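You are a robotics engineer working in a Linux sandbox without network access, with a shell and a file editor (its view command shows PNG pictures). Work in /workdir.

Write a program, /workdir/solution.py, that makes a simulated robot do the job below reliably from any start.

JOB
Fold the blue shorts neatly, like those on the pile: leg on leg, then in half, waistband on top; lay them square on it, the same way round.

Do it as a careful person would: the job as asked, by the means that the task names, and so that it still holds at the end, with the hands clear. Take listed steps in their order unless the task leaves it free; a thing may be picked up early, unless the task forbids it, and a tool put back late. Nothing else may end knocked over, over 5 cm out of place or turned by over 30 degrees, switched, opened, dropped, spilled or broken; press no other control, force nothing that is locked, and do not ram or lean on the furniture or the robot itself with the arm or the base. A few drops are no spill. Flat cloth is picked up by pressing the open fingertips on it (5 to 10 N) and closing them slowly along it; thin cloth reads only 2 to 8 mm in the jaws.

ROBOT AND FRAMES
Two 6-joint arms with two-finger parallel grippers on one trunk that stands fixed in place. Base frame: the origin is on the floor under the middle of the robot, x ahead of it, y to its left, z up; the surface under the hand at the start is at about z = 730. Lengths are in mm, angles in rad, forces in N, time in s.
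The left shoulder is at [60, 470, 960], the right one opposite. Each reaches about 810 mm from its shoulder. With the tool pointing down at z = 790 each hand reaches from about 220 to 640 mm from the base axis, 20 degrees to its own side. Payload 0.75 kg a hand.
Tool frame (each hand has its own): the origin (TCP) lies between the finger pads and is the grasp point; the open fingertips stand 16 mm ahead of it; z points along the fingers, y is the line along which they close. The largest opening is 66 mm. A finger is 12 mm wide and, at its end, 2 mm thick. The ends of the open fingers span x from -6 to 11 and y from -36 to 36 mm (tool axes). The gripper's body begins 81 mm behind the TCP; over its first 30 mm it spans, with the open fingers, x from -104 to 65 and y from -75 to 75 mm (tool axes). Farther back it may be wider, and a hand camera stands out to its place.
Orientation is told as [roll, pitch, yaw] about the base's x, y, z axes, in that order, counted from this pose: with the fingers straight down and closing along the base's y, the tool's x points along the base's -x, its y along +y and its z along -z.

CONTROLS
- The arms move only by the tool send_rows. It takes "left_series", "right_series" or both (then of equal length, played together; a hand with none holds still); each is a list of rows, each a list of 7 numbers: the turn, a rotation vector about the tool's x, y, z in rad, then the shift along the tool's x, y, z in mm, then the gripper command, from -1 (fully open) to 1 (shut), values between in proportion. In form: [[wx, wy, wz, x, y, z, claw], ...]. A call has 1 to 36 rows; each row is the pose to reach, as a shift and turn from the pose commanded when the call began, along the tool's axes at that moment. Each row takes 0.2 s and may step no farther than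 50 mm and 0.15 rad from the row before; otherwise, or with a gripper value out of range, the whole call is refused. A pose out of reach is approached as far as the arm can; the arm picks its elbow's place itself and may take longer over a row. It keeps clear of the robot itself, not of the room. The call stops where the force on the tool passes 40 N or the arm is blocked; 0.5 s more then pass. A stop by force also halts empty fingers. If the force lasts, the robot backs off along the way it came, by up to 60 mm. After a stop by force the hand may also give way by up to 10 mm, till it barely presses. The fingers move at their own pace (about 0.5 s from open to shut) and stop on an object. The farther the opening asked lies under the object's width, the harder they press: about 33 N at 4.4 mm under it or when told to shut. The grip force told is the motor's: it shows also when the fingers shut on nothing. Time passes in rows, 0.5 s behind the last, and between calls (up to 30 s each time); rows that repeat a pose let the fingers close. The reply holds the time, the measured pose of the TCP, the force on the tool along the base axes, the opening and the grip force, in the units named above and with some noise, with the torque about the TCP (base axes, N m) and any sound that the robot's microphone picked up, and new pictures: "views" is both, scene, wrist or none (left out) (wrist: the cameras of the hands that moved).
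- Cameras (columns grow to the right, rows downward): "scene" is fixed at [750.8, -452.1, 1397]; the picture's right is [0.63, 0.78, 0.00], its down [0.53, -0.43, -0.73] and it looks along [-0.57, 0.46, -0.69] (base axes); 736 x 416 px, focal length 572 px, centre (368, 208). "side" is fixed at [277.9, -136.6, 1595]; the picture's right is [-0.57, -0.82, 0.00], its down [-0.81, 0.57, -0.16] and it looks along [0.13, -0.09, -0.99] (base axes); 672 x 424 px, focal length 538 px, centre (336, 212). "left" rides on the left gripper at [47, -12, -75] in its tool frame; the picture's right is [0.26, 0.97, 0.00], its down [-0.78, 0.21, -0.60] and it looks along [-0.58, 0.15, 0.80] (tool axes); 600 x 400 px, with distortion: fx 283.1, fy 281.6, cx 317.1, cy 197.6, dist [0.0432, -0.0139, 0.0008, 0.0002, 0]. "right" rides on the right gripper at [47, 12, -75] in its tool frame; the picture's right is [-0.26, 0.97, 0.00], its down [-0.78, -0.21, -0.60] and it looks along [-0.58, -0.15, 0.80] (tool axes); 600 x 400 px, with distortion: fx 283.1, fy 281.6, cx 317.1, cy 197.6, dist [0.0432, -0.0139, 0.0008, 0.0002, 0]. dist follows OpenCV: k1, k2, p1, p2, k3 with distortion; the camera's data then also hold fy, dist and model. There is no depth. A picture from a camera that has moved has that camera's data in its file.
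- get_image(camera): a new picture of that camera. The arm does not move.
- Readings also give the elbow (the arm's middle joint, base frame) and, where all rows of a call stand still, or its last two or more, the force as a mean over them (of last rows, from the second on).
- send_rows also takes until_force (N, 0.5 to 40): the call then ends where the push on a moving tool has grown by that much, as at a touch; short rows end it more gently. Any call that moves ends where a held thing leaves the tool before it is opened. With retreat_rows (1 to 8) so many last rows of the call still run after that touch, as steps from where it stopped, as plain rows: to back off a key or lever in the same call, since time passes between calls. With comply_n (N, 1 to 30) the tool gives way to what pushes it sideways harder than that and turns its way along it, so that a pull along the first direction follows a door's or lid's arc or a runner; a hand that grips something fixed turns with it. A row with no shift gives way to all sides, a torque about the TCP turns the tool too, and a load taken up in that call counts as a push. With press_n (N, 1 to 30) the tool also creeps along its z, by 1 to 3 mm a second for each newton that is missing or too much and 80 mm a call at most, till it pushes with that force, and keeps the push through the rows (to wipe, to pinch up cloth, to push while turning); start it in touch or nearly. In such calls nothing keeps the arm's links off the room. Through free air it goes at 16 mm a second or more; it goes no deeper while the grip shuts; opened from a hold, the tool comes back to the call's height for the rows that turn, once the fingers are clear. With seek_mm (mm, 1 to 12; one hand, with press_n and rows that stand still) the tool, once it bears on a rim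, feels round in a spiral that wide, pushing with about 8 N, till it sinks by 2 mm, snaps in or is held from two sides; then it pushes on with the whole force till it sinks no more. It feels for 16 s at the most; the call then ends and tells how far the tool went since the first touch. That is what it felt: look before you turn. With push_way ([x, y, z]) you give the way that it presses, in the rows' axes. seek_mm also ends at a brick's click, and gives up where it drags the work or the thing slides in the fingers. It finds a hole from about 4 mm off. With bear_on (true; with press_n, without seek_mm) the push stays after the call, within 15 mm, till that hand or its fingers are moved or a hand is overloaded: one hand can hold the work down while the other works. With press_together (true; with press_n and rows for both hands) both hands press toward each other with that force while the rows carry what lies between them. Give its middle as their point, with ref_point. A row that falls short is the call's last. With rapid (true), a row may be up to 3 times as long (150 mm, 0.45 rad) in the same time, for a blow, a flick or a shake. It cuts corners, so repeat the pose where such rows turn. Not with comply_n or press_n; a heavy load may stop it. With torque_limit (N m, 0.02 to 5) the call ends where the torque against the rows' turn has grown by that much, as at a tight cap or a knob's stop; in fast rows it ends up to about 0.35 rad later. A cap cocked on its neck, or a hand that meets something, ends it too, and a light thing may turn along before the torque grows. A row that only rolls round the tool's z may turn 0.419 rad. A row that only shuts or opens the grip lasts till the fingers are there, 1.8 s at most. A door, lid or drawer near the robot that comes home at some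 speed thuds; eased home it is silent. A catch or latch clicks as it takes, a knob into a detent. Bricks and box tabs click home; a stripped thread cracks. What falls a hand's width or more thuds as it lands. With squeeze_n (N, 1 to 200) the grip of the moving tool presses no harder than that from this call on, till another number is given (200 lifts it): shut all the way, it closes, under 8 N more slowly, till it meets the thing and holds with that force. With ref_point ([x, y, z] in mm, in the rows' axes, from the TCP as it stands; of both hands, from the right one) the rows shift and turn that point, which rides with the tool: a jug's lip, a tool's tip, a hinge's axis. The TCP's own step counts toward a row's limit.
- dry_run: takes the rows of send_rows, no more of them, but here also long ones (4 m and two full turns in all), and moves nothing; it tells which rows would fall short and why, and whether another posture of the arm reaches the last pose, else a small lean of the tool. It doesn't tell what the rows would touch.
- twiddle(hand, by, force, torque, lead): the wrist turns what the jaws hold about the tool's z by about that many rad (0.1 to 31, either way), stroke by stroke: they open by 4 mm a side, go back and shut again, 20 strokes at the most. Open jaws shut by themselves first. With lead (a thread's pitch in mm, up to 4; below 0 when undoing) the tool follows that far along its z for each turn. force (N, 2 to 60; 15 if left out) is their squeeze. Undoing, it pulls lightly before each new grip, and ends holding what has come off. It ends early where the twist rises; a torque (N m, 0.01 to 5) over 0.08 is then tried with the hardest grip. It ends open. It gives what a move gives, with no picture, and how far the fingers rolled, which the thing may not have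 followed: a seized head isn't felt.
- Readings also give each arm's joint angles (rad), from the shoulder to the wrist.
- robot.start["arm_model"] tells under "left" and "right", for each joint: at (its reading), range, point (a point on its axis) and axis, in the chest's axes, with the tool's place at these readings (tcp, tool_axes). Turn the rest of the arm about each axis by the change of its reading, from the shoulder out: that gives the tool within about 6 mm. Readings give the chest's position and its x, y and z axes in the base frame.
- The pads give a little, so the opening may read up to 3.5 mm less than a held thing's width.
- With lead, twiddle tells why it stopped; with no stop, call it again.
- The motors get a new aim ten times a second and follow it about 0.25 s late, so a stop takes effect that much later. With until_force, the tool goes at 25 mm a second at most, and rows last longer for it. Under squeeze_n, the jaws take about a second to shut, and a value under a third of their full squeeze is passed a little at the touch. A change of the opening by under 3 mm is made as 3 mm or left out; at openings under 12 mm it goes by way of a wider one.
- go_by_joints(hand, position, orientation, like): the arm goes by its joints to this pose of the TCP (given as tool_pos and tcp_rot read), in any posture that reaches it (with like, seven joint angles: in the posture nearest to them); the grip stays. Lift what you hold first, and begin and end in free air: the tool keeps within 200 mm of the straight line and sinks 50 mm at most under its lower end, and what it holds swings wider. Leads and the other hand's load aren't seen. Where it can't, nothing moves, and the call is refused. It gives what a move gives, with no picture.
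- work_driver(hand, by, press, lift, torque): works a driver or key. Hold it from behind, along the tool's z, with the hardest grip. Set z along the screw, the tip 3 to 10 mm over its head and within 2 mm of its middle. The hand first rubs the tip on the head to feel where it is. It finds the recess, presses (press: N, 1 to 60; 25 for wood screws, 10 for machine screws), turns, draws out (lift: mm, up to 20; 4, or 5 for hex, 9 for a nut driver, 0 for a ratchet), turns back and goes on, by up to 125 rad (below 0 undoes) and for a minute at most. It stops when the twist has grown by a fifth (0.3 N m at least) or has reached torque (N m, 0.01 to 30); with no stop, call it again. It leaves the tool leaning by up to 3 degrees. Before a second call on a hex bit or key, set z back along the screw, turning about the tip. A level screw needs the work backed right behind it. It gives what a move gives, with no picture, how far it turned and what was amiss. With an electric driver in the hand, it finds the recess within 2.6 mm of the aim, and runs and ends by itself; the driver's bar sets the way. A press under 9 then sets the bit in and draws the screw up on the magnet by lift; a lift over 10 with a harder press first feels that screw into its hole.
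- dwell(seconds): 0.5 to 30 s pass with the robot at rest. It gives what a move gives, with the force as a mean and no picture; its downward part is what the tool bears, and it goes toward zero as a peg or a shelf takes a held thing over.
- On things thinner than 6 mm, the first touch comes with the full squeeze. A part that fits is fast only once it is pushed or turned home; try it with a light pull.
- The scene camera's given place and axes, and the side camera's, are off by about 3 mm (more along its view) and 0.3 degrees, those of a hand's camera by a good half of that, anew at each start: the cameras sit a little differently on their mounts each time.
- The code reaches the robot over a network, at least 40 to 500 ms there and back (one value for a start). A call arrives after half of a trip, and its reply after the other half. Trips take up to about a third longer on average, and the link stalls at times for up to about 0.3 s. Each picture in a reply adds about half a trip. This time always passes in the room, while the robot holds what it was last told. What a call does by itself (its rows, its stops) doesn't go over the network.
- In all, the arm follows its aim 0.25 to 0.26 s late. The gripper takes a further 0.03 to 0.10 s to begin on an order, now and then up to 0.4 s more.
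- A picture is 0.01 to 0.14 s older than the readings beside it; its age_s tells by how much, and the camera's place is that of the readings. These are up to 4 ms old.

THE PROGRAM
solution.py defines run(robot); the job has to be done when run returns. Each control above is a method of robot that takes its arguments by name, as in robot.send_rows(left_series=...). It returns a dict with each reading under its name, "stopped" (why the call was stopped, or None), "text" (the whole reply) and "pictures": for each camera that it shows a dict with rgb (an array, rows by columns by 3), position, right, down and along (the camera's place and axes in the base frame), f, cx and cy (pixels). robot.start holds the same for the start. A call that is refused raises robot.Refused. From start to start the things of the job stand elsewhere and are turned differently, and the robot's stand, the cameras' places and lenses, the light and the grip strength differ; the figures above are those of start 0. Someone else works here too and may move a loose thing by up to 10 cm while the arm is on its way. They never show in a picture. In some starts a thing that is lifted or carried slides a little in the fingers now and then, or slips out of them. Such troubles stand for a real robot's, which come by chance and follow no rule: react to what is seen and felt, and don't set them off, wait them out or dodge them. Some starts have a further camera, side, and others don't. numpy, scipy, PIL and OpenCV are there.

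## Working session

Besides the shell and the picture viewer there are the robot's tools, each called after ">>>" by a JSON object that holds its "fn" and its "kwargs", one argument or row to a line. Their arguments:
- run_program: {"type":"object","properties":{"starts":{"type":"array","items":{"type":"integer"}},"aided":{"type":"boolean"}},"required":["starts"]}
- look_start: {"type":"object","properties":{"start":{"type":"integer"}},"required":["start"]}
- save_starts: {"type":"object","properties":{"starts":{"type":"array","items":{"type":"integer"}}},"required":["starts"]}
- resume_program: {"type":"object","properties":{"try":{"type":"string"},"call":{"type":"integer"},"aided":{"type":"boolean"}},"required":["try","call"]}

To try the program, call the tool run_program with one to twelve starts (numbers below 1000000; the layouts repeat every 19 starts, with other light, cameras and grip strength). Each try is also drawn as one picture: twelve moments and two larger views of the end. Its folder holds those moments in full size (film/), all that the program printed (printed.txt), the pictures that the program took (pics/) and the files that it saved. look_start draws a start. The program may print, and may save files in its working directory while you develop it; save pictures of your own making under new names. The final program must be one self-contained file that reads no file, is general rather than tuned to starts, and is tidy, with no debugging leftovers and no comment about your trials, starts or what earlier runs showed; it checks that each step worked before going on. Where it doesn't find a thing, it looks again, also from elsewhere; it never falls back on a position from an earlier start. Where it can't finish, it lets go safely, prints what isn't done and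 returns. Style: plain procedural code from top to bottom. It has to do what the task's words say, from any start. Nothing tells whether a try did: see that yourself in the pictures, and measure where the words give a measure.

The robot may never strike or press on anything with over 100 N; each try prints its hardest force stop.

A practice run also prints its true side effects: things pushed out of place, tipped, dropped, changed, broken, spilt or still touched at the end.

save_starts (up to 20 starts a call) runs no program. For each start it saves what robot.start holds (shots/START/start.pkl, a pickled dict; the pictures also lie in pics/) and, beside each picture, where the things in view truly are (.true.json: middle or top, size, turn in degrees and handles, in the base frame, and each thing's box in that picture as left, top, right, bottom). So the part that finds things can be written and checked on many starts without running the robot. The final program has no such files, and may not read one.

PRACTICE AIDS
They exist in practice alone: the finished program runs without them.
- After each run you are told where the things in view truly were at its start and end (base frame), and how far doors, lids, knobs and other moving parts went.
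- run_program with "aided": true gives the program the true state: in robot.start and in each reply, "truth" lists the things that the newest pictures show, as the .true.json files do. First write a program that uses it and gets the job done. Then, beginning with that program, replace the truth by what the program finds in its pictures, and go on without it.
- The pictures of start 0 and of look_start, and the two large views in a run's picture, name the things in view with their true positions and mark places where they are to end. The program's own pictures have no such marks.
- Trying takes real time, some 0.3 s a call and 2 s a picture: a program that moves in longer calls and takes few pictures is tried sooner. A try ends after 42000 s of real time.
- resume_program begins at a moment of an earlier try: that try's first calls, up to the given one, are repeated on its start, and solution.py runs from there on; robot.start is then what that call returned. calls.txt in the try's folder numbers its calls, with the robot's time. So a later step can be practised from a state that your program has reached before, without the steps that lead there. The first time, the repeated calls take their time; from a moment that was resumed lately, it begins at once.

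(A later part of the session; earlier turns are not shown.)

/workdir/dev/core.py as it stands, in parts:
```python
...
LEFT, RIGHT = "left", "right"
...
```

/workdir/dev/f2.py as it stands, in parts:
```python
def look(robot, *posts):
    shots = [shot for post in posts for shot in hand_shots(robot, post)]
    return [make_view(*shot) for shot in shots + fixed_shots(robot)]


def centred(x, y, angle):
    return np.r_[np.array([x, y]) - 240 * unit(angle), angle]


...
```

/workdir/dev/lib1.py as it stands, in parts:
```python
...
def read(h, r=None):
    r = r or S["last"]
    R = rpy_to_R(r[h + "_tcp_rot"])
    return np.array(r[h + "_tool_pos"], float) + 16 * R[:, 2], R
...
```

```bash
cd /workdir && wc -l dev/*.py && cat dev/core.py
```

```text
    4 dev/build.py
   18 dev/col.py
  250 dev/core.py
   36 dev/dbg.py
   13 dev/e1.py
   52 dev/e2.py
   41 dev/e3.py
   20 dev/e4.py
   14 dev/e5.py
   10 dev/e6.py
   76 dev/f1.py
  128 dev/f2.py
  129 dev/lib0.py
  137 dev/lib1.py
   36 dev/mock.py
  169 dev/motion.py
   27 dev/ortho.py
   10 dev/sheet.py
   16 dev/t1.py
   22 dev/t2.py
   45 dev/t3.py
   20 dev/t4.py
    9 dev/t5.py
   27 dev/t6.py
   41 dev/vis0.py
 1350 total
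import cv2
import numpy as np
from scipy.optimize import least_squares
from scipy.spatial.transform import Rotation

LEFT, RIGHT = "left", "right"
HANDS = (LEFT, RIGHT)
SHOULDER = {LEFT: np.array([60.0, 470.0, 960.0]), RIGHT: np.array([60.0, -470.0, 960.0])}
FINGERS_DOWN = np.diag([-1.0, 1.0, -1.0])
TIP = 16.0
TABLE = 730.0
PILE_TOP = TABLE + 32

# Outlines are given as (u, n): u runs from the hems to the waist, n to the left of the centre seam.
SIDE = np.array([(187, 0), (183, 8), (172, 15), (150, 19), (0, 35), (0, 318), (165, 303), (177, 298), (188, 287), (210, 286),
                 (250, 279), (300, 265), (350, 246), (400, 223), (440, 198), (483, 198), (478, 160), (478, 0)], float)
SPREAD = np.vstack([SIDE, SIDE[-2:0:-1] * [1, -1]])
HALVED = SIDE[::-1] * [1, -1]
FOLDED = np.array([(2, -9), (280, -4), (279, -201), (240, -202), (204, -222), (204, -297), (191, -298), (191, -311), (60, -301), (3, -286)], float)

MAP_X, MAP_Y, CELL = (100.0, 900.0), (-950.0, 600.0), 5.0
ARM_DOUBT = np.r_[[0.03] * 6, [0.003] * 3, [0.003] * 3, [1.5] * 3]
MOUNT_DOUBT = np.r_[[0.005] * 3, [3.0] * 3]

state = {}


class Failed(Exception):
    """A step could not be done."""


# ---------------------------------------------------------------- geometry

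def unit(angle):
    return np.array([np.cos(angle), np.sin(angle)])


def axes(angle):
    return np.array([unit(angle), unit(angle + np.pi / 2)])


def world(pose, points):
    return pose[:2] + np.asarray(points, float) @ axes(pose[2])


def local(pose, points):
    return (np.asarray(points, float) - pose[:2]) @ axes(pose[2]).T


def at_height(point, z):
    return np.array([point[0], point[1], z], float)


def turn(vector):
    return Rotation.from_rotvec(vector).as_matrix()


def turn_vector(matrix):
    return Rotation.from_matrix(matrix).as_rotvec()


def outside(outline, points):
    """Signed distance of the points from a clockwise outline, positive outside."""
    edge = np.roll(outline, -1, 0) - outline
    offset = points[:, None] - outline
    rest = offset - np.clip((offset * edge).sum(2) / (edge * edge).sum(1), 0, 1)[..., None] * edge
    distance = np.hypot(rest[..., 0], rest[..., 1]).min(1)
    with np.errstate(divide="ignore", invalid="ignore"):
        share = offset[..., 1] / edge[:, 1]
        crossed = (share >= 0) & (share < 1) & (offset[..., 0] < share * edge[:, 0])
    return np.where(crossed.sum(1) % 2, -distance, distance)


# ---------------------------------------------------------------- where the hands truly are

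def reading(hand, reply):
    rotation = Rotation.from_euler("xyz", reply[hand + "_tcp_rot"]).as_matrix() @ FINGERS_DOWN
    return np.array(reply[hand + "_tool_pos"]) + TIP * rotation[:, 2], rotation


def error_twists(hand, reply, point):
    """Turn and shift at a point on the hand for each unit of joint offset, joint sag and camera mount error."""
    model = state["model"][hand]
    rotation, shift, joints = np.eye(3), np.zeros(3), []
    for place, axis, was, now in zip(model["point"], model["axis"], model["at"], reply[hand + "_joint angles"]):
        place, axis = rotation @ place + shift, rotation @ axis
        if axis.any():
            joints.append((place + reply["chest position"], axis))
            step = turn(axis * (now - was))
            rotation, shift = step @ rotation, step @ (shift - place) + place
    places, ways = np.array(joints).transpose(1, 0, 2)
    offsets = np.c_[ways, np.cross(ways, point - places)]
    tip, tool = reading(hand, reply)
    weights = [(8, (places[1] + places[2]) / 2), (4, places[2]), (7, (places[2] + places[4]) / 2), (10, tip - 120 * tool[:, 2])]
    sag = [offsets[joint] * sum(np.cross(place - places[joint], [0, 0, -weight / 1000]) @ ways[joint] for weight, place in weights[first:])
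           for joint, first in ((1, 0), (2, 2), (4, 3))]
    return np.vstack([offsets, sag, np.kron(np.eye(2), tool.T)])


def where(hand):
    """The true place of the fingertips and the tool's true axes."""
    tip, tool = reading(hand, state["reply"])
    twist = state["error"][hand][:9] @ error_twists(hand, state["reply"], tip)[:9]
    return tip + twist[3:], turn(twist[:3]) @ tool


# ---------------------------------------------------------------- pictures

def chroma(rgb):
    """Blueness, greenness and brightness of each pixel."""
    log = np.log(cv2.GaussianBlur(rgb.astype(np.float32), (0, 0), 0.9) + 4)
    return log[..., 2] - log[..., 0], log[..., 1] - (log[..., 0] + log[..., 2]) / 2, np.exp(log.max(2))


def colour_cast(pictures):
    """The camera's cast: the shift that brings its commonest hues onto denim blue, wood and grey."""
    blueness, greenness, bright = np.hstack([np.array(chroma(picture["rgb"])).reshape(3, -1) for picture in pictures])
    hues, shifts = np.arange(-1.5, 1.5, 0.02), np.arange(-0.45, 0.46, 0.02)
    counts = np.sqrt(np.convolve(np.histogram(blueness[bright > 50], len(hues), (-1.51, 1.49))[0], np.hanning(11), "same"))
    shift = shifts[np.argmax(sum(share * np.interp(shifts + hue, hues, counts) for hue, share in ((0.5, 1), (-0.71, 1), (-0.02, 0.5))))]
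    blue = (np.abs(blueness - shift - 0.5) < 0.15) & (bright > 50)
    return shift, np.median(greenness[blue]) + 0.03 if blue.sum() > 500 else 0.0


def near(mask, radius):
    solid = cv2.morphologyEx(mask.astype(np.uint8), cv2.MORPH_OPEN, np.ones((3, 3), np.uint8))
    return cv2.dilate(solid, cv2.getStructuringElement(cv2.MORPH_ELLIPSE, (2 * radius + 1,) * 2)) > 0


def crossings(field, allowed):
    """Sub-pixel places where the field changes its sign."""
    found = []
    for down, right in ((1, 0), (0, 1)):
        here, there = field[:-1, :-1], field[down:field.shape[0] - 1 + down, right:field.shape[1] - 1 + right]
        rows, columns = np.nonzero((here * there < 0) & allowed[:-1, :-1])
        share = here[rows, columns] / (here[rows, columns] - there[rows, columns])
        found.append(np.c_[columns + share * right, rows + share * down])
    return np.vstack(found)


def make_view(camera, reply):
    """A picture sorted into blue, red and wood, with the sight lines to the edges of the blue and of the red."""
    picture = reply["pictures"][camera]
    blueness, greenness, bright = chroma(picture["rgb"])
    blueness, greenness = blueness - state["cast"][camera][0], greenness - state["cast"][camera][1]
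    blue = (blueness > 0.22) & (np.abs(greenness) < 0.13) & (bright > 25)
    wood = (blueness < -0.4) & (greenness > -0.08) & (greenness < 0.2) & (bright > 40)
    red = (blueness < -0.35) & (greenness < -0.19) & (bright > 35)
    view = {"camera": camera, "blue": blue, "red": red, "wood": wood, "bright": bright, "origin": np.array(picture["position"], float),
            "axes": np.array([picture["right"], picture["down"], picture["along"]], float),
            "lens": np.array([[picture["f"], 0, picture["cx"]], [0, picture.get("fy", picture["f"]), picture["cy"]], [0, 0, 1]], float),
            "distortion": np.array(picture.get("dist", np.zeros(5)), float), "lines": {}}
    view["twists"] = error_twists(camera, reply, view["origin"]) if camera in HANDS else np.eye(6)
    edges = {"blue": crossings(blueness + 0.08, near(blue, 4) & near(wood | red, 4)), "red": crossings(greenness + 0.17, near(red, 4) & ~near(blue, 4))}
    for colour, pixels in edges.items():
        pixels = pixels[::1 + len(pixels) // 400]
        flat = cv2.undistortPoints(pixels[:, None], view["lens"], view["distortion"])[:, 0] if len(pixels) else pixels
        view["lines"][colour] = np.c_[flat, np.ones(len(flat))]
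    return view


def camera_pose(view, error=None):
    twist = (state["error"][view["camera"]] if error is None else error) @ view["twists"]
    return view["origin"] + twist[3:], view["axes"] @ turn(twist[:3]).T


def on_plane(view, lines, z, error=None):
    """Where sight lines meet the level z, and how many millimetres a pixel spans there."""
    origin, frame = camera_pose(view, error)
    ways = lines @ frame
    length = (z - origin[2]) / np.minimum(ways[:, 2], -1e-3)
    return origin[:2] + length[:, None] * ways[:, :2], length * np.linalg.norm(ways, axis=1) / view["lens"][0, 0]


def sample(view, image, points, z):
    """What an image of this view shows at points on the level z; 0 outside the picture."""
    origin, frame = camera_pose(view)
    seen = (points - origin[:2]) @ frame[:, :2].T + (z - origin[2]) * frame[:, 2]
    flat = seen[..., :2] / np.maximum(seen[..., 2:], 1e-3)
    radius = np.minimum((flat ** 2).sum(-1, keepdims=True), 3)
    pixels = flat * (1 + view["distortion"][0] * radius + view["distortion"][1] * radius ** 2) * np.diag(view["lens"])[:2] + view["lens"][:2, 2]
    return cv2.remap(image.astype(np.float32), np.clip(pixels, -9, 9999).astype(np.float32), None, cv2.INTER_LINEAR)


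def evidence(views, colour, points, z):
    """From 1 where the views show the colour to -1 where they show what lies under it; 0 where nothing is seen."""
    total = 0
    for view in views:
        under = view["wood"] | view["red"] if colour == "blue" else view["wood"]
        total = total + sample(view, view[colour] * 1.0 - under, points, z)
    return np.clip(total, -1, 1)


def grid(xs, ys):
    return np.stack(np.meshgrid(xs, ys, indexing="ij"), -1)


def search(views, colour, outline, z, angles):
    """The rough pose at which the outline best encloses the colour."""
    seen = evidence(views, colour, grid(np.arange(MAP_X[0] - 150, MAP_X[1] + 150, CELL), np.arange(*MAP_Y, CELL)), z).astype(np.float32)
    best = (-np.inf, None)
    for angle in angles:
        corners = outline @ axes(angle)
        low = corners.min(0) - 30
        inner = np.zeros(((corners.max(0) + 30 - low) / CELL).astype(int), np.uint8)
        cv2.fillPoly(inner, [np.round((corners - low)[:, ::-1] / CELL).astype(np.int32)], 1)
        scores = cv2.matchTemplate(seen, 2 * inner.astype(np.float32) - cv2.dilate(inner, np.ones((11, 11), np.uint8)), cv2.TM_CCORR) / inner.sum()
        cell = np.unravel_index(scores.argmax(), scores.shape)
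        if scores[cell] > best[0]:
            best = (scores[cell], np.r_[[MAP_X[0] - 150, MAP_Y[0]] + CELL * np.array(cell) - low, angle])
    return best[1] if best[0] > 0.5 else None


def edge_points(views, colour, z):
    return np.vstack([points[span < 3.5] for points, span in (on_plane(view, view["lines"][colour], z) for view in views)])


def refine(points, outline, pose, part=None):
    """The pose that lays the outline on the edge points; part picks those that count by their (u, n)."""
    for gate in (25, 12):
        inside = local(pose, points)
        chosen = points[(np.abs(outside(outline, inside)) < gate) & (part(*inside.T) if part else True)]
        if len(chosen) < 40:
            return None
        pose = least_squares(lambda p: outside(outline, local(p, chosen)), pose, loss="cauchy", f_scale=gate / 4, x_scale=[1, 1, 0.004]).x
    return pose


def calibrate(views, pose):
    """Fits the errors of all cameras and joints, and the pose of the spread shorts, to the shorts' edges."""
    cameras = sorted({view["camera"] for view in views})
    doubts = [ARM_DOUBT if camera in HANDS else MOUNT_DOUBT for camera in cameras]
    cuts = np.cumsum([len(doubt) for doubt in doubts])

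    def unpack(x):
        *parts, shift = np.split(x, cuts)
        return {camera: part * doubt for camera, part, doubt in zip(cameras, parts, doubts)}, pose + shift * [5, 5, 0.02]

    def misfit(x, chosen):
        errors, shorts = unpack(x)
        found = [on_plane(view, lines, TABLE + 3, errors[view["camera"]]) for view, lines in zip(views, chosen)]
        return [(outside(SPREAD, local(shorts, points)), span) for points, span in found]

    x = np.zeros(cuts[-1] + 3)
    every = [view["lines"]["blue"][::1 + len(view["lines"]["blue"]) // 100] for view in views]
    for gate, weight in ((70, 0.1), (12, 0.3)):
        chosen = [lines[(np.abs(miss) < gate) & (span < 3.5)] for lines, (miss, span) in zip(every, misfit(x, every))]
        x = least_squares(lambda y: np.concatenate([weight * miss / (span + 0.5) for miss, span in misfit(y, chosen)] + [y[:-3]]), x, loss="soft_l1", max_nfev=25).x
    errors, shorts = unpack(x)
    return errors, shorts, np.median(np.abs(np.concatenate([miss for miss, _ in misfit(x, every)])))
```

```bash
cd /workdir && cat dev/motion.py dev/dbg.py
```

```text
# ---------------------------------------------------------------- moving

def pointing(yaw, tilt=0.0, toward=0.0):
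    """Tool axes with the fingers closing across the direction yaw, and tilted from straight down towards a direction."""
    return turn(tilt * at_height(unit(toward - np.pi / 2), 0)) @ turn([0, 0, yaw]) @ FINGERS_DOWN


def bearing(hand, point):
    return np.arctan2(point[1] - SHOULDER[hand][1], point[0] - SHOULDER[hand][0])


def spare_reach(hand, tip, tool):
    wrist = tip - 216 * tool[:, 2] - SHOULDER[hand]
    out, up = np.hypot(wrist[0], wrist[1]), wrist[2]
    if np.arctan2(up, out) > 0.152:
        return 604 - np.hypot(out, up)
    return 300 - np.hypot(max(out - 302.4, 0), up - 46.3)


def leaning(hand, tip, yaw, level=False):
    """The most upright tool that reaches the point and clears the robot; with level, both fingertips stay at one height."""
    toward, tilts = bearing(hand, tip), np.arange(0, 0.8 if level else 1.25, 0.01)
    if tip[0] < 255 and tip[2] < 880:
        toward, tilts = np.pi, np.array([min((255 - tip[0]) / 105, 0.6)])
    if level:
        toward = yaw if np.cos(toward - yaw) > 0 else yaw + np.pi
    tools = [pointing(yaw, tilt, toward) for tilt in tilts]
    return tools[np.argmax([min(spare_reach(hand, tip, tool), 14) for tool in tools])]


def take_bearings(hand):
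    """Starts the hand's plan afresh from where it stands."""
    (tip, tool), (true_tip, true_tool) = reading(hand, state["reply"]), where(hand)
    state["aim"][hand] = (tip, tool)
    state["plan"][hand] = (true_tip, true_tool, state["plan"][hand][2])
    state["trim"][hand] = (tip - true_tip, tool @ true_tool.T)


def play(robot, paths, views=None, **options):
    """Runs rows of (fingertip place, tool axes, opening) for each hand. False if the call ended early."""
    count = max(len(path) for path in paths.values())
    paths = {hand: path + path[-1:] * (count - len(path)) for hand, path in paths.items()}
    for first in range(0, count, 36):
        series = {}
        for hand, path in paths.items():
            (tip0, tool0), (shift, rotation) = state["aim"][hand], state["trim"][hand]
            series[hand + "_series"] = []
            for row in path[first:first + 36]:
                tip, tool = row[0] + shift, rotation @ row[1]
                step = tool0.T @ (tip - TIP * tool[:, 2] - tip0 + TIP * tool0[:, 2])
                series[hand + "_series"].append(np.r_[turn_vector(tool0.T @ tool), step, np.clip(1 - row[2] / 33, -1, 1)].tolist())
                state["aim"][hand], state["plan"][hand] = (tip, tool), row
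        if views and first + 36 >= count:
            series["views"] = views
        reply = state["reply"] = robot.send_rows(**series, **options)
        note(list(paths))
        if reply["stopped"] or "out of reach" in reply["text"]:
            for hand in paths:
                take_bearings(hand)
            return False
    return True


def move(robot, ways, step=45.0, hold=0, **options):
    """Leads the hands together through their waypoints; None in a waypoint keeps that part as it is."""
    paths = {hand: [state["plan"][hand]] for hand in ways}
    for index in range(max(len(way) for way in ways.values())):
        legs = {}
        for hand, way in ways.items():
            start = paths[hand][-1]
            goal = [old if new is None else new for old, new in zip(start, (*way[min(index, len(way) - 1)], None, None))]
            legs[hand] = (start, goal[0] - start[0], turn_vector(goal[1] @ start[1].T), goal[2] - start[2])
        count = int(np.ceil(max(max(np.linalg.norm(shift) / step, np.linalg.norm(spin) / 0.14, 1) for _, shift, spin, _ in legs.values())))
        for hand, (start, shift, spin, widen) in legs.items():
            paths[hand] += [(start[0] + share * shift, turn(share * spin) @ start[1], start[2] + share * widen) for share in np.arange(1, count + 1) / count]
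    return play(robot, {hand: path[1:] + path[-1:] * hold for hand, path in paths.items()}, **options)


def settle(robot, hands, tolerance=2.5, views=None):
    """Trims the commands until the hands truly stand where they were sent."""
    for attempt in range(2):
        off = False
        for hand in hands:
            (tip, tool), (goal_tip, goal_tool, _), (shift, rotation) = where(hand), state["plan"][hand], state["trim"][hand]
            miss, twist = goal_tip - tip, turn_vector(goal_tool @ tool.T)
            off |= np.hypot(miss[0], miss[1]) > tolerance or abs(miss[2]) > 2.5 * tolerance or np.linalg.norm(twist) > 0.006 * tolerance
            state["trim"][hand] = (shift + np.clip(miss * [0.9, 0.9, 0.7], -20, 20), turn(np.clip(twist, -0.07, 0.07)) @ rotation) if off else (shift, rotation)
        if not off and (attempt or not views):
            return
        play(robot, {hand: [state["plan"][hand]] * 2 for hand in hands}, views=views)


def carry(robot, ways, step=35.0, **options):
    """Moves through waypoints of (fingertip place, yaw), leaning the tools no more than their reach needs."""
    return move(robot, {hand: [(tip, leaning(hand, tip, yaw)) for tip, yaw in way] for hand, way in ways.items()}, step, **options)


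def hover(robot, grips, z, height=18.0, views=None):
    """Brings the open hands over their grips of (place, yaw, opening, dip). The finger on the side that dip points to stands that much lower."""
    ways = {}
    for hand, (place, yaw, opening, dip) in grips.items():
        tool = turn(np.cross([0, 0, 1], at_height(dip, 0)) / opening) @ leaning(hand, at_height(place, z), yaw, level=True)
        ways[hand] = [(at_height(place, z + height) - 45 * tool[:, 2], tool, opening), (at_height(place, z + height),)]
    move(robot, ways, hold=1)
    settle(robot, list(grips), views=views)


def pinch(robot, hand, z, force, place=None, views=None):
    """Presses the open fingertips on the cloth under the hand and shuts them. Tells the thickness held."""
    tip, tool, opening = state["plan"][hand]
    tip = at_height(tip if place is None else place, z + 4)
    move(robot, {hand: [(tip,)]}, hold=1)
    way = (state["aim"][hand][1].T @ [0, 0, -1]).tolist()
    play(robot, {hand: [(tip, tool, opening)] * 4}, press_n=force, push_way=way, views=views and "wrist")
    play(robot, {hand: [(tip, tool, 0.0)]}, press_n=force, push_way=way, views=views)
    sunk = at_height((0, 0), where(hand)[0][2] - 6 - tip[2])
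    state["aim"][hand] = (state["aim"][hand][0] + sunk, state["aim"][hand][1])
    state["plan"][hand] = (tip + sunk, tool, 0.0)
    return state["reply"][hand + "_grip_width"]


def release(robot, hands, opening=30.0, views=None):
    """Opens the fingers while they rise."""
    plans = {hand: state["plan"][hand] for hand in hands}
    play(robot, {hand: [(tip + [0, 0, up], tool, opening) for up in (2, 4, 6, 20, 50, 85)] for hand, (tip, tool, _) in plans.items()}, views=views)


# ---------------------------------------------------------------- looking

def fixed_shots(robot):
    return [(camera, robot.get_image(camera=camera)) for camera in state["cameras"] if camera not in HANDS]


def hand_shots(robot, posts):
    """Takes the open hands to posts of (fingertip place, yaw, tilt) and has each take a picture."""
    move(robot, {hand: [(np.array(tip, float), pointing(yaw, tilt, bearing(hand, tip)), 66.0)] for hand, (tip, yaw, tilt) in posts.items()}, hold=2, views="wrist")
    return [(hand, state["reply"]) for hand in posts if hand in state["reply"].get("pictures", {})]


def both(tip, yaw, tilt):
    """A post for the left hand, and its mirror image for the right."""
    return {LEFT: (tip, yaw, tilt), RIGHT: ((tip[0], -tip[1], tip[2]), -yaw, tilt)}


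def begin(robot):
    start = robot.start
    state.update(reply=start, model=start["arm_model"], cameras=list(start["pictures"]), aim={}, trim={}, plan={hand: (None, None, 66.0) for hand in HANDS})
    state["error"] = {camera: np.zeros(len(ARM_DOUBT if camera in HANDS else MOUNT_DOUBT)) for camera in state["cameras"]}
    for hand in HANDS:
        take_bearings(hand)


def survey(robot):
    """Looks the table over from several sides, calibrates the arms and cameras, and finds the spread shorts and the pile."""
    shots = []
    for post in (((340, 190, 980), -0.3, 0.0), ((560, 230, 980), -2.0, 0.3), ((430, 250, 1100), -1.2, 0.0), ((290, 430, 1100), -0.6, -0.2)):
        shots += hand_shots(robot, both(*post))
    shots += fixed_shots(robot)
    state["cast"] = {camera: colour_cast([reply["pictures"][camera] for name, reply in shots if name == camera]) for camera in state["cameras"]}
    views = [make_view(*shot) for shot in shots]
    shorts = search(views, "blue", SPREAD, TABLE + 3, np.arange(-0.6, 0.61, 0.04))
    state["error"], shorts, misfit = calibrate(views, shorts)
    for hand in HANDS:
        take_bearings(hand)
    pile = refine(edge_points(views, "red", 749), FOLDED, search(views, "red", FOLDED, 749, np.arange(-0.6, 0.61, 0.04)))
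    P("survey", shorts * [1, 1, 57.3], misfit, "pile", world(pile, [139, -158.5]), pile[2] * 57.3)
    return shorts, pile


import time, pickle, sys
DBG = {"n": 0, "t0": time.time()}
np.set_printoptions(suppress=True, precision=1, linewidth=200)
def P(*a):
    with open("log.txt", "a") as f: print(*a, file=f)
def note(hands):
    r = state["reply"]; DBG["n"] += 1
    tag = [f for f in (sys._getframe(k).f_code.co_name for k in (2, 3, 4)) if f not in ("move", "carry")][0]
    s = f"[{DBG['n']}] {tag} t={r['t']:.1f} real={time.time()-DBG['t0']:.0f}" + (f" STOP={r['stopped']}" if r["stopped"] else "")
    for h in hands:
        p, R = where(h); c = state["plan"][h]
        s += f" | {h[0]} {p.round().astype(int)} d={(p-c[0]).round().astype(int)} tilt={np.degrees(np.arccos(-R[2,2])):.0f} roll={np.degrees(R[2,1]):.1f} Fz={r[h+'_force'][2]} w={r[h+'_grip_width']}/{r[h+'_gripper_force']:.0f}"
    for t in (r.get("truth") or []):
        if t.get("name") == "blue shorts":
            k = f"{np.array(t['own_corners']).astype(int).tolist()} neck {np.array(t['neck']).astype(int)} top {t['top_z']}"
            if k != DBG.get("T"): s += "\n      T " + k
            DBG["T"] = k
    ex = " | ".join(l for l in r["text"].split("\n") if not l.startswith(("left_", "right_", "chest", "t:")) and "joints allow" not in l)
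    if ex: s += "\n      TEXT " + ex[:400]
    P(s)
def snap(robot, cam="side"):
    DBG["n"] += 1; return robot.get_image(camera=cam)
def truth():
    return np.array([t for t in state['reply']['truth'] if t['name'] == 'blue shorts'][0]['own_corners'])[:, :2]
def keep(name, **k):
    P("KEEP", name, "after call", DBG["n"])
    pickle.dump(({a: b for a, b in state.items() if a != "reply"}, k, DBG["n"]), open(name + ".pkl", "wb"))
def restore(robot, blob):
    s, k, DBG["n"] = pickle.loads(blob); state.update(s); state["reply"] = robot.start; return k
_fs = fixed_shots
def fixed_shots(robot):
    r = _fs(robot); DBG["n"] += len(r); return r
KEY = {KEYS}
def which(robot): return KEY.get(tuple(round(v) for v in robot.start["left_tool_pos"]), -1)
```

```bash
cd /workdir && cat dev/f2.py dev/e6.py dev/mock.py dev/sheet.py dev/build.py
```

```text
def look(robot, *posts):
    shots = [shot for post in posts for shot in hand_shots(robot, post)]
    return [make_view(*shot) for shot in shots + fixed_shots(robot)]


def centred(x, y, angle):
    return np.r_[np.array([x, y]) - 240 * unit(angle), angle]


def between(first, last, share):
    middle = world(first, (240, 0)) * (1 - share) + world(last, (240, 0)) * share
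    return centred(*middle, first[2] + share * (last[2] - first[2]))


def slide(robot, poses, spots, yaws, up=10):
    carry(robot, {hand: [(at_height(world(pose, spot), TABLE + up), pose[2] + yaws[hand]) for pose in poses] for hand, spot in spots.items()}, 28, hold=1, views="both"); snap(robot)


def edge_grip(pose, spot, outward, yaw, opening=44.0, dip=2.0):
    """spot lies on the edge; the outer finger lands 9 mm beside it."""
    way = unit(pose[2] + outward)
    return world(pose, spot) - (opening / 2 - 9) * way, pose[2] + yaw, opening, dip * way


def turn_cw(robot, shorts, spot, two):
    goal = centred(405, 20, np.radians(-97))
    yaws = {LEFT: 0.0, RIGHT: 0.35}
    hover(robot, {LEFT: edge_grip(shorts, (28, 315), np.pi / 2, 0), RIGHT: (world(shorts, spot), shorts[2] + yaws[RIGHT], 36.0, np.zeros(2))}, TABLE + 2)
    pinch(robot, RIGHT, TABLE + 2, 7); pinch(robot, LEFT, TABLE + 2, 7, views="wrist")
    spots = {LEFT: np.array([28, 298.0]), RIGHT: np.array(spot, float)}
    slide(robot, [between(shorts, goal, s) for s in np.linspace(0, 0.55, 8)], spots, yaws)
    if two:
        release(robot, [RIGHT]); mid = between(shorts, goal, 0.55)
        c = truth(); d = c[3] - c[2]; a = np.arctan2(d[1], d[0]) - np.pi / 2; now = np.r_[(c[2] + c[3]) / 2 - 480 * unit(a), a]
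        spots[RIGHT] = np.array([462.0, two]); yaws[RIGHT] = np.pi / 2
        hover(robot, {RIGHT: edge_grip(now, (478, two), 0, np.pi / 2)}, TABLE + 2); pinch(robot, RIGHT, TABLE + 2, 7)
    slide(robot, [between(shorts, goal, s) for s in np.linspace(0.55, 1, 7)], spots, yaws)
    release(robot, [RIGHT])
    views = look(robot, {RIGHT: ((400, -330, 1000), 1.2, -0.1)})
    c = truth(); d = c[3] - c[2]; a = np.arctan2(d[1], d[0]) - np.pi / 2; now = np.r_[c[3] - 479 * unit(a) - 197 * unit(a + np.pi / 2), a]
    P("turned", now * [1, 1, 57.3], goal * [1, 1, 57.3]); keep("turned", shorts=now)
    hover(robot, {RIGHT: edge_grip(now, (458, 198), np.pi / 2, np.pi)}, TABLE + 2); pinch(robot, RIGHT, TABLE + 2, 7, views="wrist")
    return centred(540, 20, goal[2]), (LEFT, RIGHT)


def turn_ccw(robot, shorts):
    goal = centred(575, 0, np.radians(88))
    spots = {LEFT: np.array([370, 225.0]), RIGHT: np.array([40, -170.0])}; yaws = {LEFT: -0.45, RIGHT: 0.0}
    hover(robot, {hand: (world(shorts, spots[hand]), shorts[2] + yaws[hand], 36.0, np.zeros(2)) for hand in HANDS}, TABLE + 2)
    pinch(robot, RIGHT, TABLE + 2, 7); pinch(robot, LEFT, TABLE + 2, 7)
    mid = centred(world(shorts, (240, 0))[0] + 30, 40, np.radians(44))
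    slide(robot, [between(shorts, mid, s) for s in np.linspace(0, 1, 7)], spots, yaws)
    slide(robot, [between(mid, goal, s) for s in np.linspace(0, 1, 7)], spots, yaws)
    release(robot, HANDS); look(robot, both((330, 400, 1050), -0.9, -0.1))
    c = truth(); d = c[3] - c[0]; a = np.arctan2(d[1], d[0]) + np.arctan2(119, 480)
    hem, waist = np.r_[c[0], a], np.r_[c[3], a]; keep("turned")
    hover(robot, {RIGHT: edge_grip(hem, (28, -2), np.pi / 2, 0), LEFT: edge_grip(waist, (-22, 0), np.pi / 2, -np.pi)}, TABLE + 2)
    pinch(robot, RIGHT, TABLE + 2, 7); pinch(robot, LEFT, TABLE + 2, 7)
    return centred(380, 0, np.radians(85)), (RIGHT, LEFT)


def fold_over(robot, goal, hands):
    hem_hand, waist_hand = hands
    side = -np.sign(goal[2]) * np.pi

    def go(pose, *stations, hold=1):
        carry(robot, {hem_hand: [(at_height(world(pose, (28, s[0])), TABLE + s[1]), pose[2]) for s in stations],
                      waist_hand: [(at_height(world(pose, (458, s[2])), TABLE + s[3]), pose[2] + side) for s in stations]}, 28, hold=hold, views="both"); snap(robot)

    def bottom():
        c = truth(); d = c[2] - c[1]; a = np.arctan2(d[1], d[0]) - np.arctan2(119, 480)
        pose = np.r_[(c[1] + 317 * unit(a + np.pi / 2) + c[2] - 480 * unit(a) + 197 * unit(a + np.pi / 2)) / 2, a]
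        P("bottom", pose * [1, 1, 57.3], np.linalg.norm(d)); return pose

    go(goal, (175, 215, 122, 112) if hem_hand == LEFT else (130, 290, 90, 180))
    go(bottom(), (0, 285, 0, 170), hold=2)
    go(bottom(), (-120, 255, -70, 150), (-230, 150, -138, 95), (-275, 70, -165, 55), hold=2)
    pose = bottom(); keep("landing", pose=pose)
    go(pose, (-292, 14, -172, 14)); settle(robot, HANDS)
    release(robot, HANDS, 30)
    views = look(robot, both((300, 330, 1080), -0.8, -0.15))
    found = search(views, "blue", HALVED, TABLE + 4, pose[2] + np.arange(-0.4, 0.41, 0.04))
    halved = refine(edge_points(views, "blue", TABLE + 4), HALVED, found)
    P("halved", found * [1, 1, 57.3], halved * [1, 1, 57.3])
    return halved


def trail(grip, angle, path, held):
    """The angles that the folded shorts take when their held point is drawn along the path."""
    angles = []
    for point in path:
        arm, step = (held - [116, -143]) @ axes(angle), point - grip
        angle, grip = angle + (arm[0] * step[1] - arm[1] * step[0]) / (arm @ arm + 108 ** 2), point
        angles.append(angle)
    return np.array(angles)


def fold_half(robot, halved, pile, across, force):
    yaws = {LEFT: -np.pi / 2, RIGHT: np.pi / 2 if halved[2] < 0 else -np.pi / 2}
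    grips = {LEFT: (world(halved, (202, -22)), halved[2] + yaws[LEFT], 54.0, np.zeros(2)), RIGHT: (world(halved, (202, -266)), halved[2] + yaws[RIGHT], 54.0, np.zeros(2))}
    if across:
        yaws[RIGHT] = np.pi if halved[2] < 0 else 0
        grips[RIGHT] = edge_grip(halved, (205, -288), -np.pi / 2, yaws[RIGHT], 56.0, 4.0)
    for hand in (RIGHT, LEFT):
        hover(robot, {hand: grips[hand]}, TABLE + 5); pinch(robot, hand, TABLE + 5, force, views="wrist")
    span = np.linalg.norm(where(LEFT)[0] - where(RIGHT)[0]); first = (where(LEFT)[0] + where(RIGHT)[0])[:2] / 2

    def go(*stations):
        carry(robot, {hand: [(at_height(middle + sign * span / 2 * unit(angle + np.pi / 2), TABLE + up), angle + yaws[hand]) for middle, angle, up in stations] for hand, sign in ((LEFT, 1), (RIGHT, -1))}, 30, hold=1, views="both"); snap(robot)

    way = np.radians(35); last = np.array([295.0, -175.0]) - span / 2 * unit(way + np.pi / 2); top = last + 300 * unit(way)
    go((first, halved[2], 120))
    go((first, halved[2], 330), *[(first + s * (top - first), halved[2] + s * (way - halved[2]), 330) for s in np.linspace(0, 1, 7)[1:]])
    go((top - 10 * unit(way), way, 265), (top - 90 * unit(way), way, 190))
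    go((top - 200 * unit(way), way, 100), (last, way, 48))
    tip = state["plan"][LEFT][0]; carry(robot, {LEFT: [(at_height(tip, TABLE + 22), way + yaws[LEFT])]}, hold=1)
    release(robot, [LEFT], 40); look(robot, {LEFT: ((380, 0, 1100), -1.4, 0.2)})
    keep("draped", way=way, yaws=yaws, pile=pile)
    held = np.array([20.0, -266]); start, end = where(RIGHT)[0][:2], world(pile, held + [0, -4])
    shares = np.linspace(0, 1, 31)[1:, None]; side = np.array([start[1] - end[1], end[0] - start[0]])
    paths = [start + shares * (end - start) + bow * 4 * shares * (1 - shares) * side for bow in np.arange(-0.5, 0.5, 0.01)]
    path = min(paths, key=lambda p: abs(trail(start, way, p, held)[-1] - pile[2])); angles = trail(start, way, path, held)
    for part in np.split(np.arange(30), 3):
        carry(robot, {RIGHT: [(at_height(path[i], TABLE + 52), angles[i] + yaws[RIGHT]) for i in part[1::2]]}, 35, hold=1, views="both"); snap(robot); snap(robot, LEFT)
        P("predicted", np.degrees(angles[part[-1]]))
    release(robot, [RIGHT], 40); look(robot, {RIGHT: ((pile[0] + 20, pile[1] - 100, 1100), 0.0, -0.1)})


def run(robot):
    k = which(robot); begin(robot)
    shorts, pile = survey(robot)
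    spot, two, across, force = {0: ((380, -130), 0, 0, 10), 4: ((400, -60), 0, 1, 10), 3: ((370, -225), -60, 0, 14), 15: ((300, -140), 0, 1, 8), 1: ((370, -225), 60, 0, 7), 12: (None, 0, 0, 10)}[k]
    goal, hands = turn_cw(robot, shorts, spot, two) if spot else turn_ccw(robot, shorts)
    halved = fold_over(robot, goal, hands)
    keep("halved", halved=halved, pile=pile)
    fold_half(robot, halved, pile, across, force)
# kinematic stand-in: checks row limits, reach and exceptions only
import sys, pickle, numpy as np, importlib.util, os
os.chdir('/tmp'); open('log.txt','w')
sp=importlib.util.spec_from_file_location('s','/workdir/solution.py'); S=importlib.util.module_from_spec(sp); sp.loader.exec_module(S)
from scipy.spatial.transform import Rotation as R
class Bot:
    class Refused(Exception): pass
    def __init__(s,k):
        s.start=pickle.load(open(f'/workdir/shots/{k}/start.pkl','rb')); s.r=dict(s.start); s.t=0
        s.p={h:(np.array(s.start[h+'_tool_pos']),R.from_euler('xyz',s.start[h+'_tcp_rot']).as_matrix()@S.FINGERS_DOWN) for h in S.HANDS}
    def get_image(s,camera): return {'pictures':s.start['pictures']}
    def send_rows(s,views=None,**k):
        r=dict(s.r)
        for h in S.HANDS:
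            rows=k.get(h+'_series')
            if not rows: continue
            assert len(rows)<=36; p,Q=s.p[h]; prev=np.zeros(7)
            for w in np.array(rows):
                assert np.linalg.norm(w[3:6]-prev[3:6])<=50,(h,w,prev); assert (R.from_rotvec(w[:3])*R.from_rotvec(prev[:3]).inv()).magnitude()<=.15,(h,w,prev); prev=w
                p2,Q2=p+Q@w[3:6],Q@R.from_rotvec(w[:3]).as_matrix(); tip=p2+16*Q2[:,2]; m=S.spare_reach(h,tip,Q2)
                yaw=(np.arctan2(-Q2[1,0],-Q2[0,0])-S.bearing(h,tip)+np.pi)%(2*np.pi)-np.pi
                if m<3 or abs(yaw)>2.85: print('  reach',h,tip.round(),round(m),round(yaw,2),'call',S.DBG['n']+1)
            s.p[h]=(p2,Q2); r[h+'_tool_pos']=p2.tolist(); r[h+'_tcp_rot']=R.from_matrix(Q2@S.FINGERS_DOWN).as_euler('xyz').tolist(); r[h+'_grip_width']=max(3,33*(1-w[6])); n=len(rows)
        s.t+=0.2*n+0.9; r['t']=s.t; s.r=r; return r
def fake(S,k):
    import json
    T=[t for t in json.load(open(f'/workdir/shots/{k}/pics/000_side.true.json'))['things'] if t['name']=='blue shorts'][0]; c=np.array(T['own_corners'])[:,:2]
    cur={'p':np.r_[(c[0]+c[1])/2,0]}
    def survey(robot): S.state['cast']={c:(0,0) for c in S.state['cameras']}; return cur['p'],np.array([260.,min(-305,cur['p'][1]-370),0])
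    S.survey=survey; S.look=lambda robot,*p:[S.hand_shots(robot,q) for q in p]; S.search=lambda *a:cur['p']; S.refine=lambda *a:cur['p']; S.edge_points=lambda *a:0
    S.truth=lambda:S.world(cur['p'],[(0,317),(0,-317),(480,-197),(480,197)])
    sl,fo=S.slide,S.fold_over
    def slide(robot,poses,*a,**k): cur['p']=poses[-1]; return sl(robot,poses,*a,**k)
    def fold(robot,goal,*a): cur['p']=goal; return fo(robot,goal,*a)
    S.slide,S.fold_over=slide,fold
k=int(sys.argv[1]); fake(S,k); b=Bot(k); S.run(b); print(k,'ok',round(b.t),S.DBG['n'])
import sys, cv2, numpy as np, os
out=sys.argv[1]; cols=int(sys.argv[2]); W=int(sys.argv[3]); ims=[]
for f in sys.argv[4:]:
    im=cv2.imread(f)
    H=int(W*0.64); s=min(W/im.shape[1],H/im.shape[0])
    im=cv2.resize(im,None,fx=s,fy=s,interpolation=cv2.INTER_AREA if s<1 else cv2.INTER_CUBIC)
    c=np.zeros((H,W,3),'u1'); c[:im.shape[0],:im.shape[1]]=im[:H,:W]
    cv2.putText(c,os.path.basename(f)[:-4],(5,18),0,0.6,(0,255,255),2); ims.append(c)
while len(ims)%cols: ims.append(np.zeros_like(ims[0]))
cv2.imwrite(out,np.vstack([np.hstack(ims[k:k+cols]) for k in range(0,len(ims),cols)]))
import sys, pickle
K={tuple(round(v) for v in pickle.load(open(f'/workdir/shots/{i}/start.pkl','rb'))['left_tool_pos']):i for i in range(19)}
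s=''.join(open(f).read() for f in sys.argv[1:]).replace('{KEYS}',repr(K))
open('/workdir/solution.py','w').write(s); compile(s,'s','exec')
```

View /workdir/start0/pics/000_scene.png

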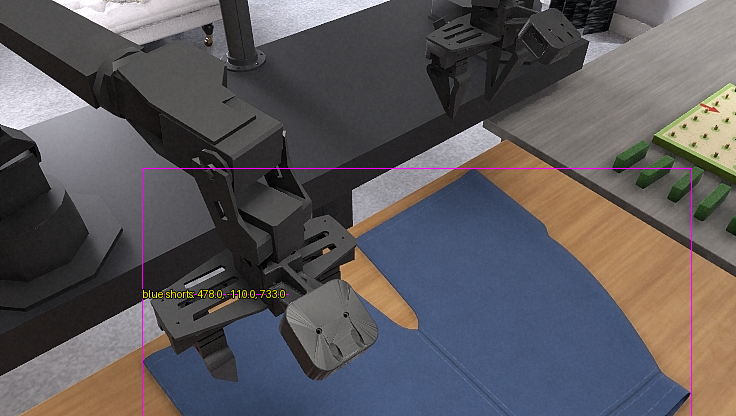

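View /workdir/start0/pics/000_side.png

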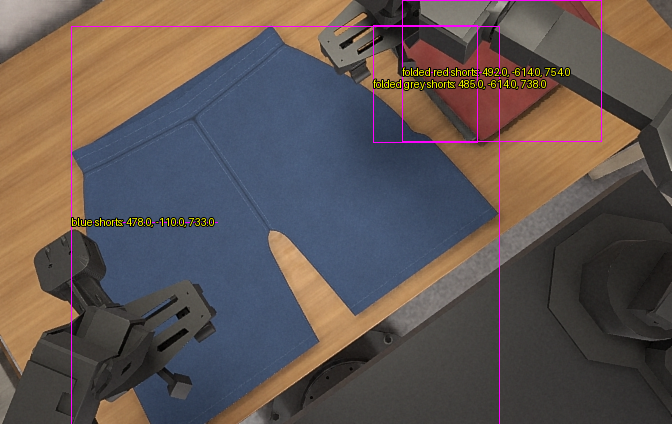

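```bash
cd /workdir && python - <<'E'
s=open('dev/f2.py').read()
s=s.replace("look(robot, {LEFT: ((380, 0, 1100), -1.4, 0.2)})","look(robot, {LEFT: ((350, 60, 1060), -1.4, 0.3)})")
s=s.replace("yaws[RIGHT] = np.pi if halved[2] < 0 else 0\n","yaws[RIGHT] = 0.0\n")
s=s.replace("goal = centred(575, 0, np.radians(88))","goal = centred(575, 0, np.radians(88))")
s=s.replace("return centred(380, 0, np.radians(85)), (RIGHT, LEFT)","return centred(350, 0, np.radians(85)), (RIGHT, LEFT)")
open('dev/f2.py','w').write(s)
E
python dev/build.py dev/core.py dev/motion.py dev/dbg.py dev/f2.py dev/e6.py; for k in 0 4 3 15 1 12; do python dev/mock.py $k; done
```

```text
0 ok 100 57
  reach right [274.  84. 804.] 28 -2.89 call 28
  reach right [277.  88. 759.] 23 -2.89 call 28
  reach right [277.  88. 759.] 23 -2.89 call 28
  reach right [277.  88. 745.] 21 -2.89 call 29
  reach right [277.  88. 745.] 21 -2.89 call 29
  reach right [277.  88. 745.] 21 -2.89 call 30
  reach right [277.  88. 745.] 21 -2.89 call 30
  reach right [277.  88. 745.] 21 -2.89 call 30
  reach right [277.  88. 745.] 21 -2.89 call 30
  reach right [277.  88. 745.] 21 -2.89 call 31
  reach right [277.  88. 773.] 23 -2.89 call 36
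  reach right [277.  88. 800.] 23 -2.89 call 36
  reach right [277.  89. 828.] 20 -2.89 call 36
  reach right [277.  89. 856.] 13 -2.89 call 36
  reach right [277.  89. 856.] 13 -2.89 call 36
  reach right [277.  89. 886.] 17 -2.89 call 38
  reach right [277.  89. 916.] 20 -2.89 call 38
  reach right [277.  89. 946.] 21 -2.89 call 38
  reach right [277.  89. 976.] 20 -2.88 call 38
  reach right [ 277.   89. 1006.] 19 -2.88 call 38
  reach right [ 277.   89. 1036.] 16 -2.87 call 38
  reach right [ 277.   89. 1066.] 11 -2.87 call 38
4 ok 100 57
3 ok 108 62
  reach right [274.  84. 804.] 28 -2.89 call 28
  reach right [277.  88. 759.] 23 -2.89 call 28
  reach right [277.  88. 759.] 23 -2.89 call 28
  reach right [277.  88. 745.] 21 -2.89 call 29
  reach right [277.  88. 745.] 21 -2.89 call 29
  reach right [277.  88. 745.] 21 -2.89 call 30
  reach right [277.  88. 745.] 21 -2.89 call 30
  reach right [277.  88. 745.] 21 -2.89 call 30
  reach right [277.  88. 745.] 21 -2.89 call 30
  reach right [277.  88. 745.] 21 -2.89 call 31
  reach right [277.  88. 773.] 23 -2.89 call 36
  reach right [277.  88. 800.] 23 -2.89 call 36
  reach right [277.  89. 828.] 20 -2.89 call 36
  reach right [277.  89. 856.] 13 -2.89 call 36
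  reach right [277.  89. 856.] 13 -2.89 call 36
  reach right [277.  89. 886.] 17 -2.89 call 38
  reach right [277.  89. 916.] 20 -2.89 call 38
  reach right [277.  89. 946.] 21 -2.89 call 38
  reach right [277.  89. 976.] 20 -2.88 call 38
  reach right [ 277.   89. 1006.] 19 -2.88 call 38
  reach right [ 277.   89. 1036.] 16 -2.87 call 38
  reach right [ 277.   89. 1066.] 11 -2.87 call 38
15 ok 101 57
1 ok 107 62
  reach right [612. -61. 745.] 1 -0.73 call 32
  reach right [612. -61. 745.] 1 -0.73 call 32
  reach right [612. -61. 745.] 1 -0.73 call 33
  reach right [612. -61. 745.] 1 -0.73 call 33
  reach right [612. -61. 745.] 1 -0.73 call 33
  reach right [612. -61. 745.] 1 -0.73 call 33
  reach right [612. -61. 745.] 1 -0.73 call 34
12 ok 101 60/workdir/solution.py:433: RuntimeWarning: invalid value encountered in arccos
  s += f" | {h[0]} {p.round().astype(int)} d={(p-c[0]).round().astype(int)} tilt={np.degrees(np.arccos(-R[2,2])):.0f} roll={np.degrees(R[2,1]):.1f} Fz={r[h+'_force'][2]} w={r[h+'_grip_width']}/{r[h+'_gripper_force']:.0f}"
/workdir/solution.py:433: RuntimeWarning: invalid value encountered in arccos
  s += f" | {h[0]} {p.round().astype(int)} d={(p-c[0]).round().astype(int)} tilt={np.degrees(np.arccos(-R[2,2])):.0f} roll={np.degrees(R[2,1]):.1f} Fz={r[h+'_force'][2]} w={r[h+'_grip_width']}/{r[h+'_gripper_force']:.0f}"
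/workdir/solution.py:433: RuntimeWarning: invalid value encountered in arccos
  s += f" | {h[0]} {p.round().astype(int)} d={(p-c[0]).round().astype(int)} tilt={np.degrees(np.arccos(-R[2,2])):.0f} roll={np.degrees(R[2,1]):.1f} Fz={r[h+'_force'][2]} w={r[h+'_grip_width']}/{r[h+'_gripper_force']:.0f}"
/workdir/solution.py:433: RuntimeWarning: invalid value encountered in arccos
  s += f" | {h[0]} {p.round().astype(int)} d={(p-c[0]).round().astype(int)} tilt={np.degrees(np.arccos(-R[2,2])):.0f} roll={np.degrees(R[2,1]):.1f} Fz={r[h+'_force'][2]} w={r[h+'_grip_width']}/{r[h+'_gripper_force']:.0f}"
```

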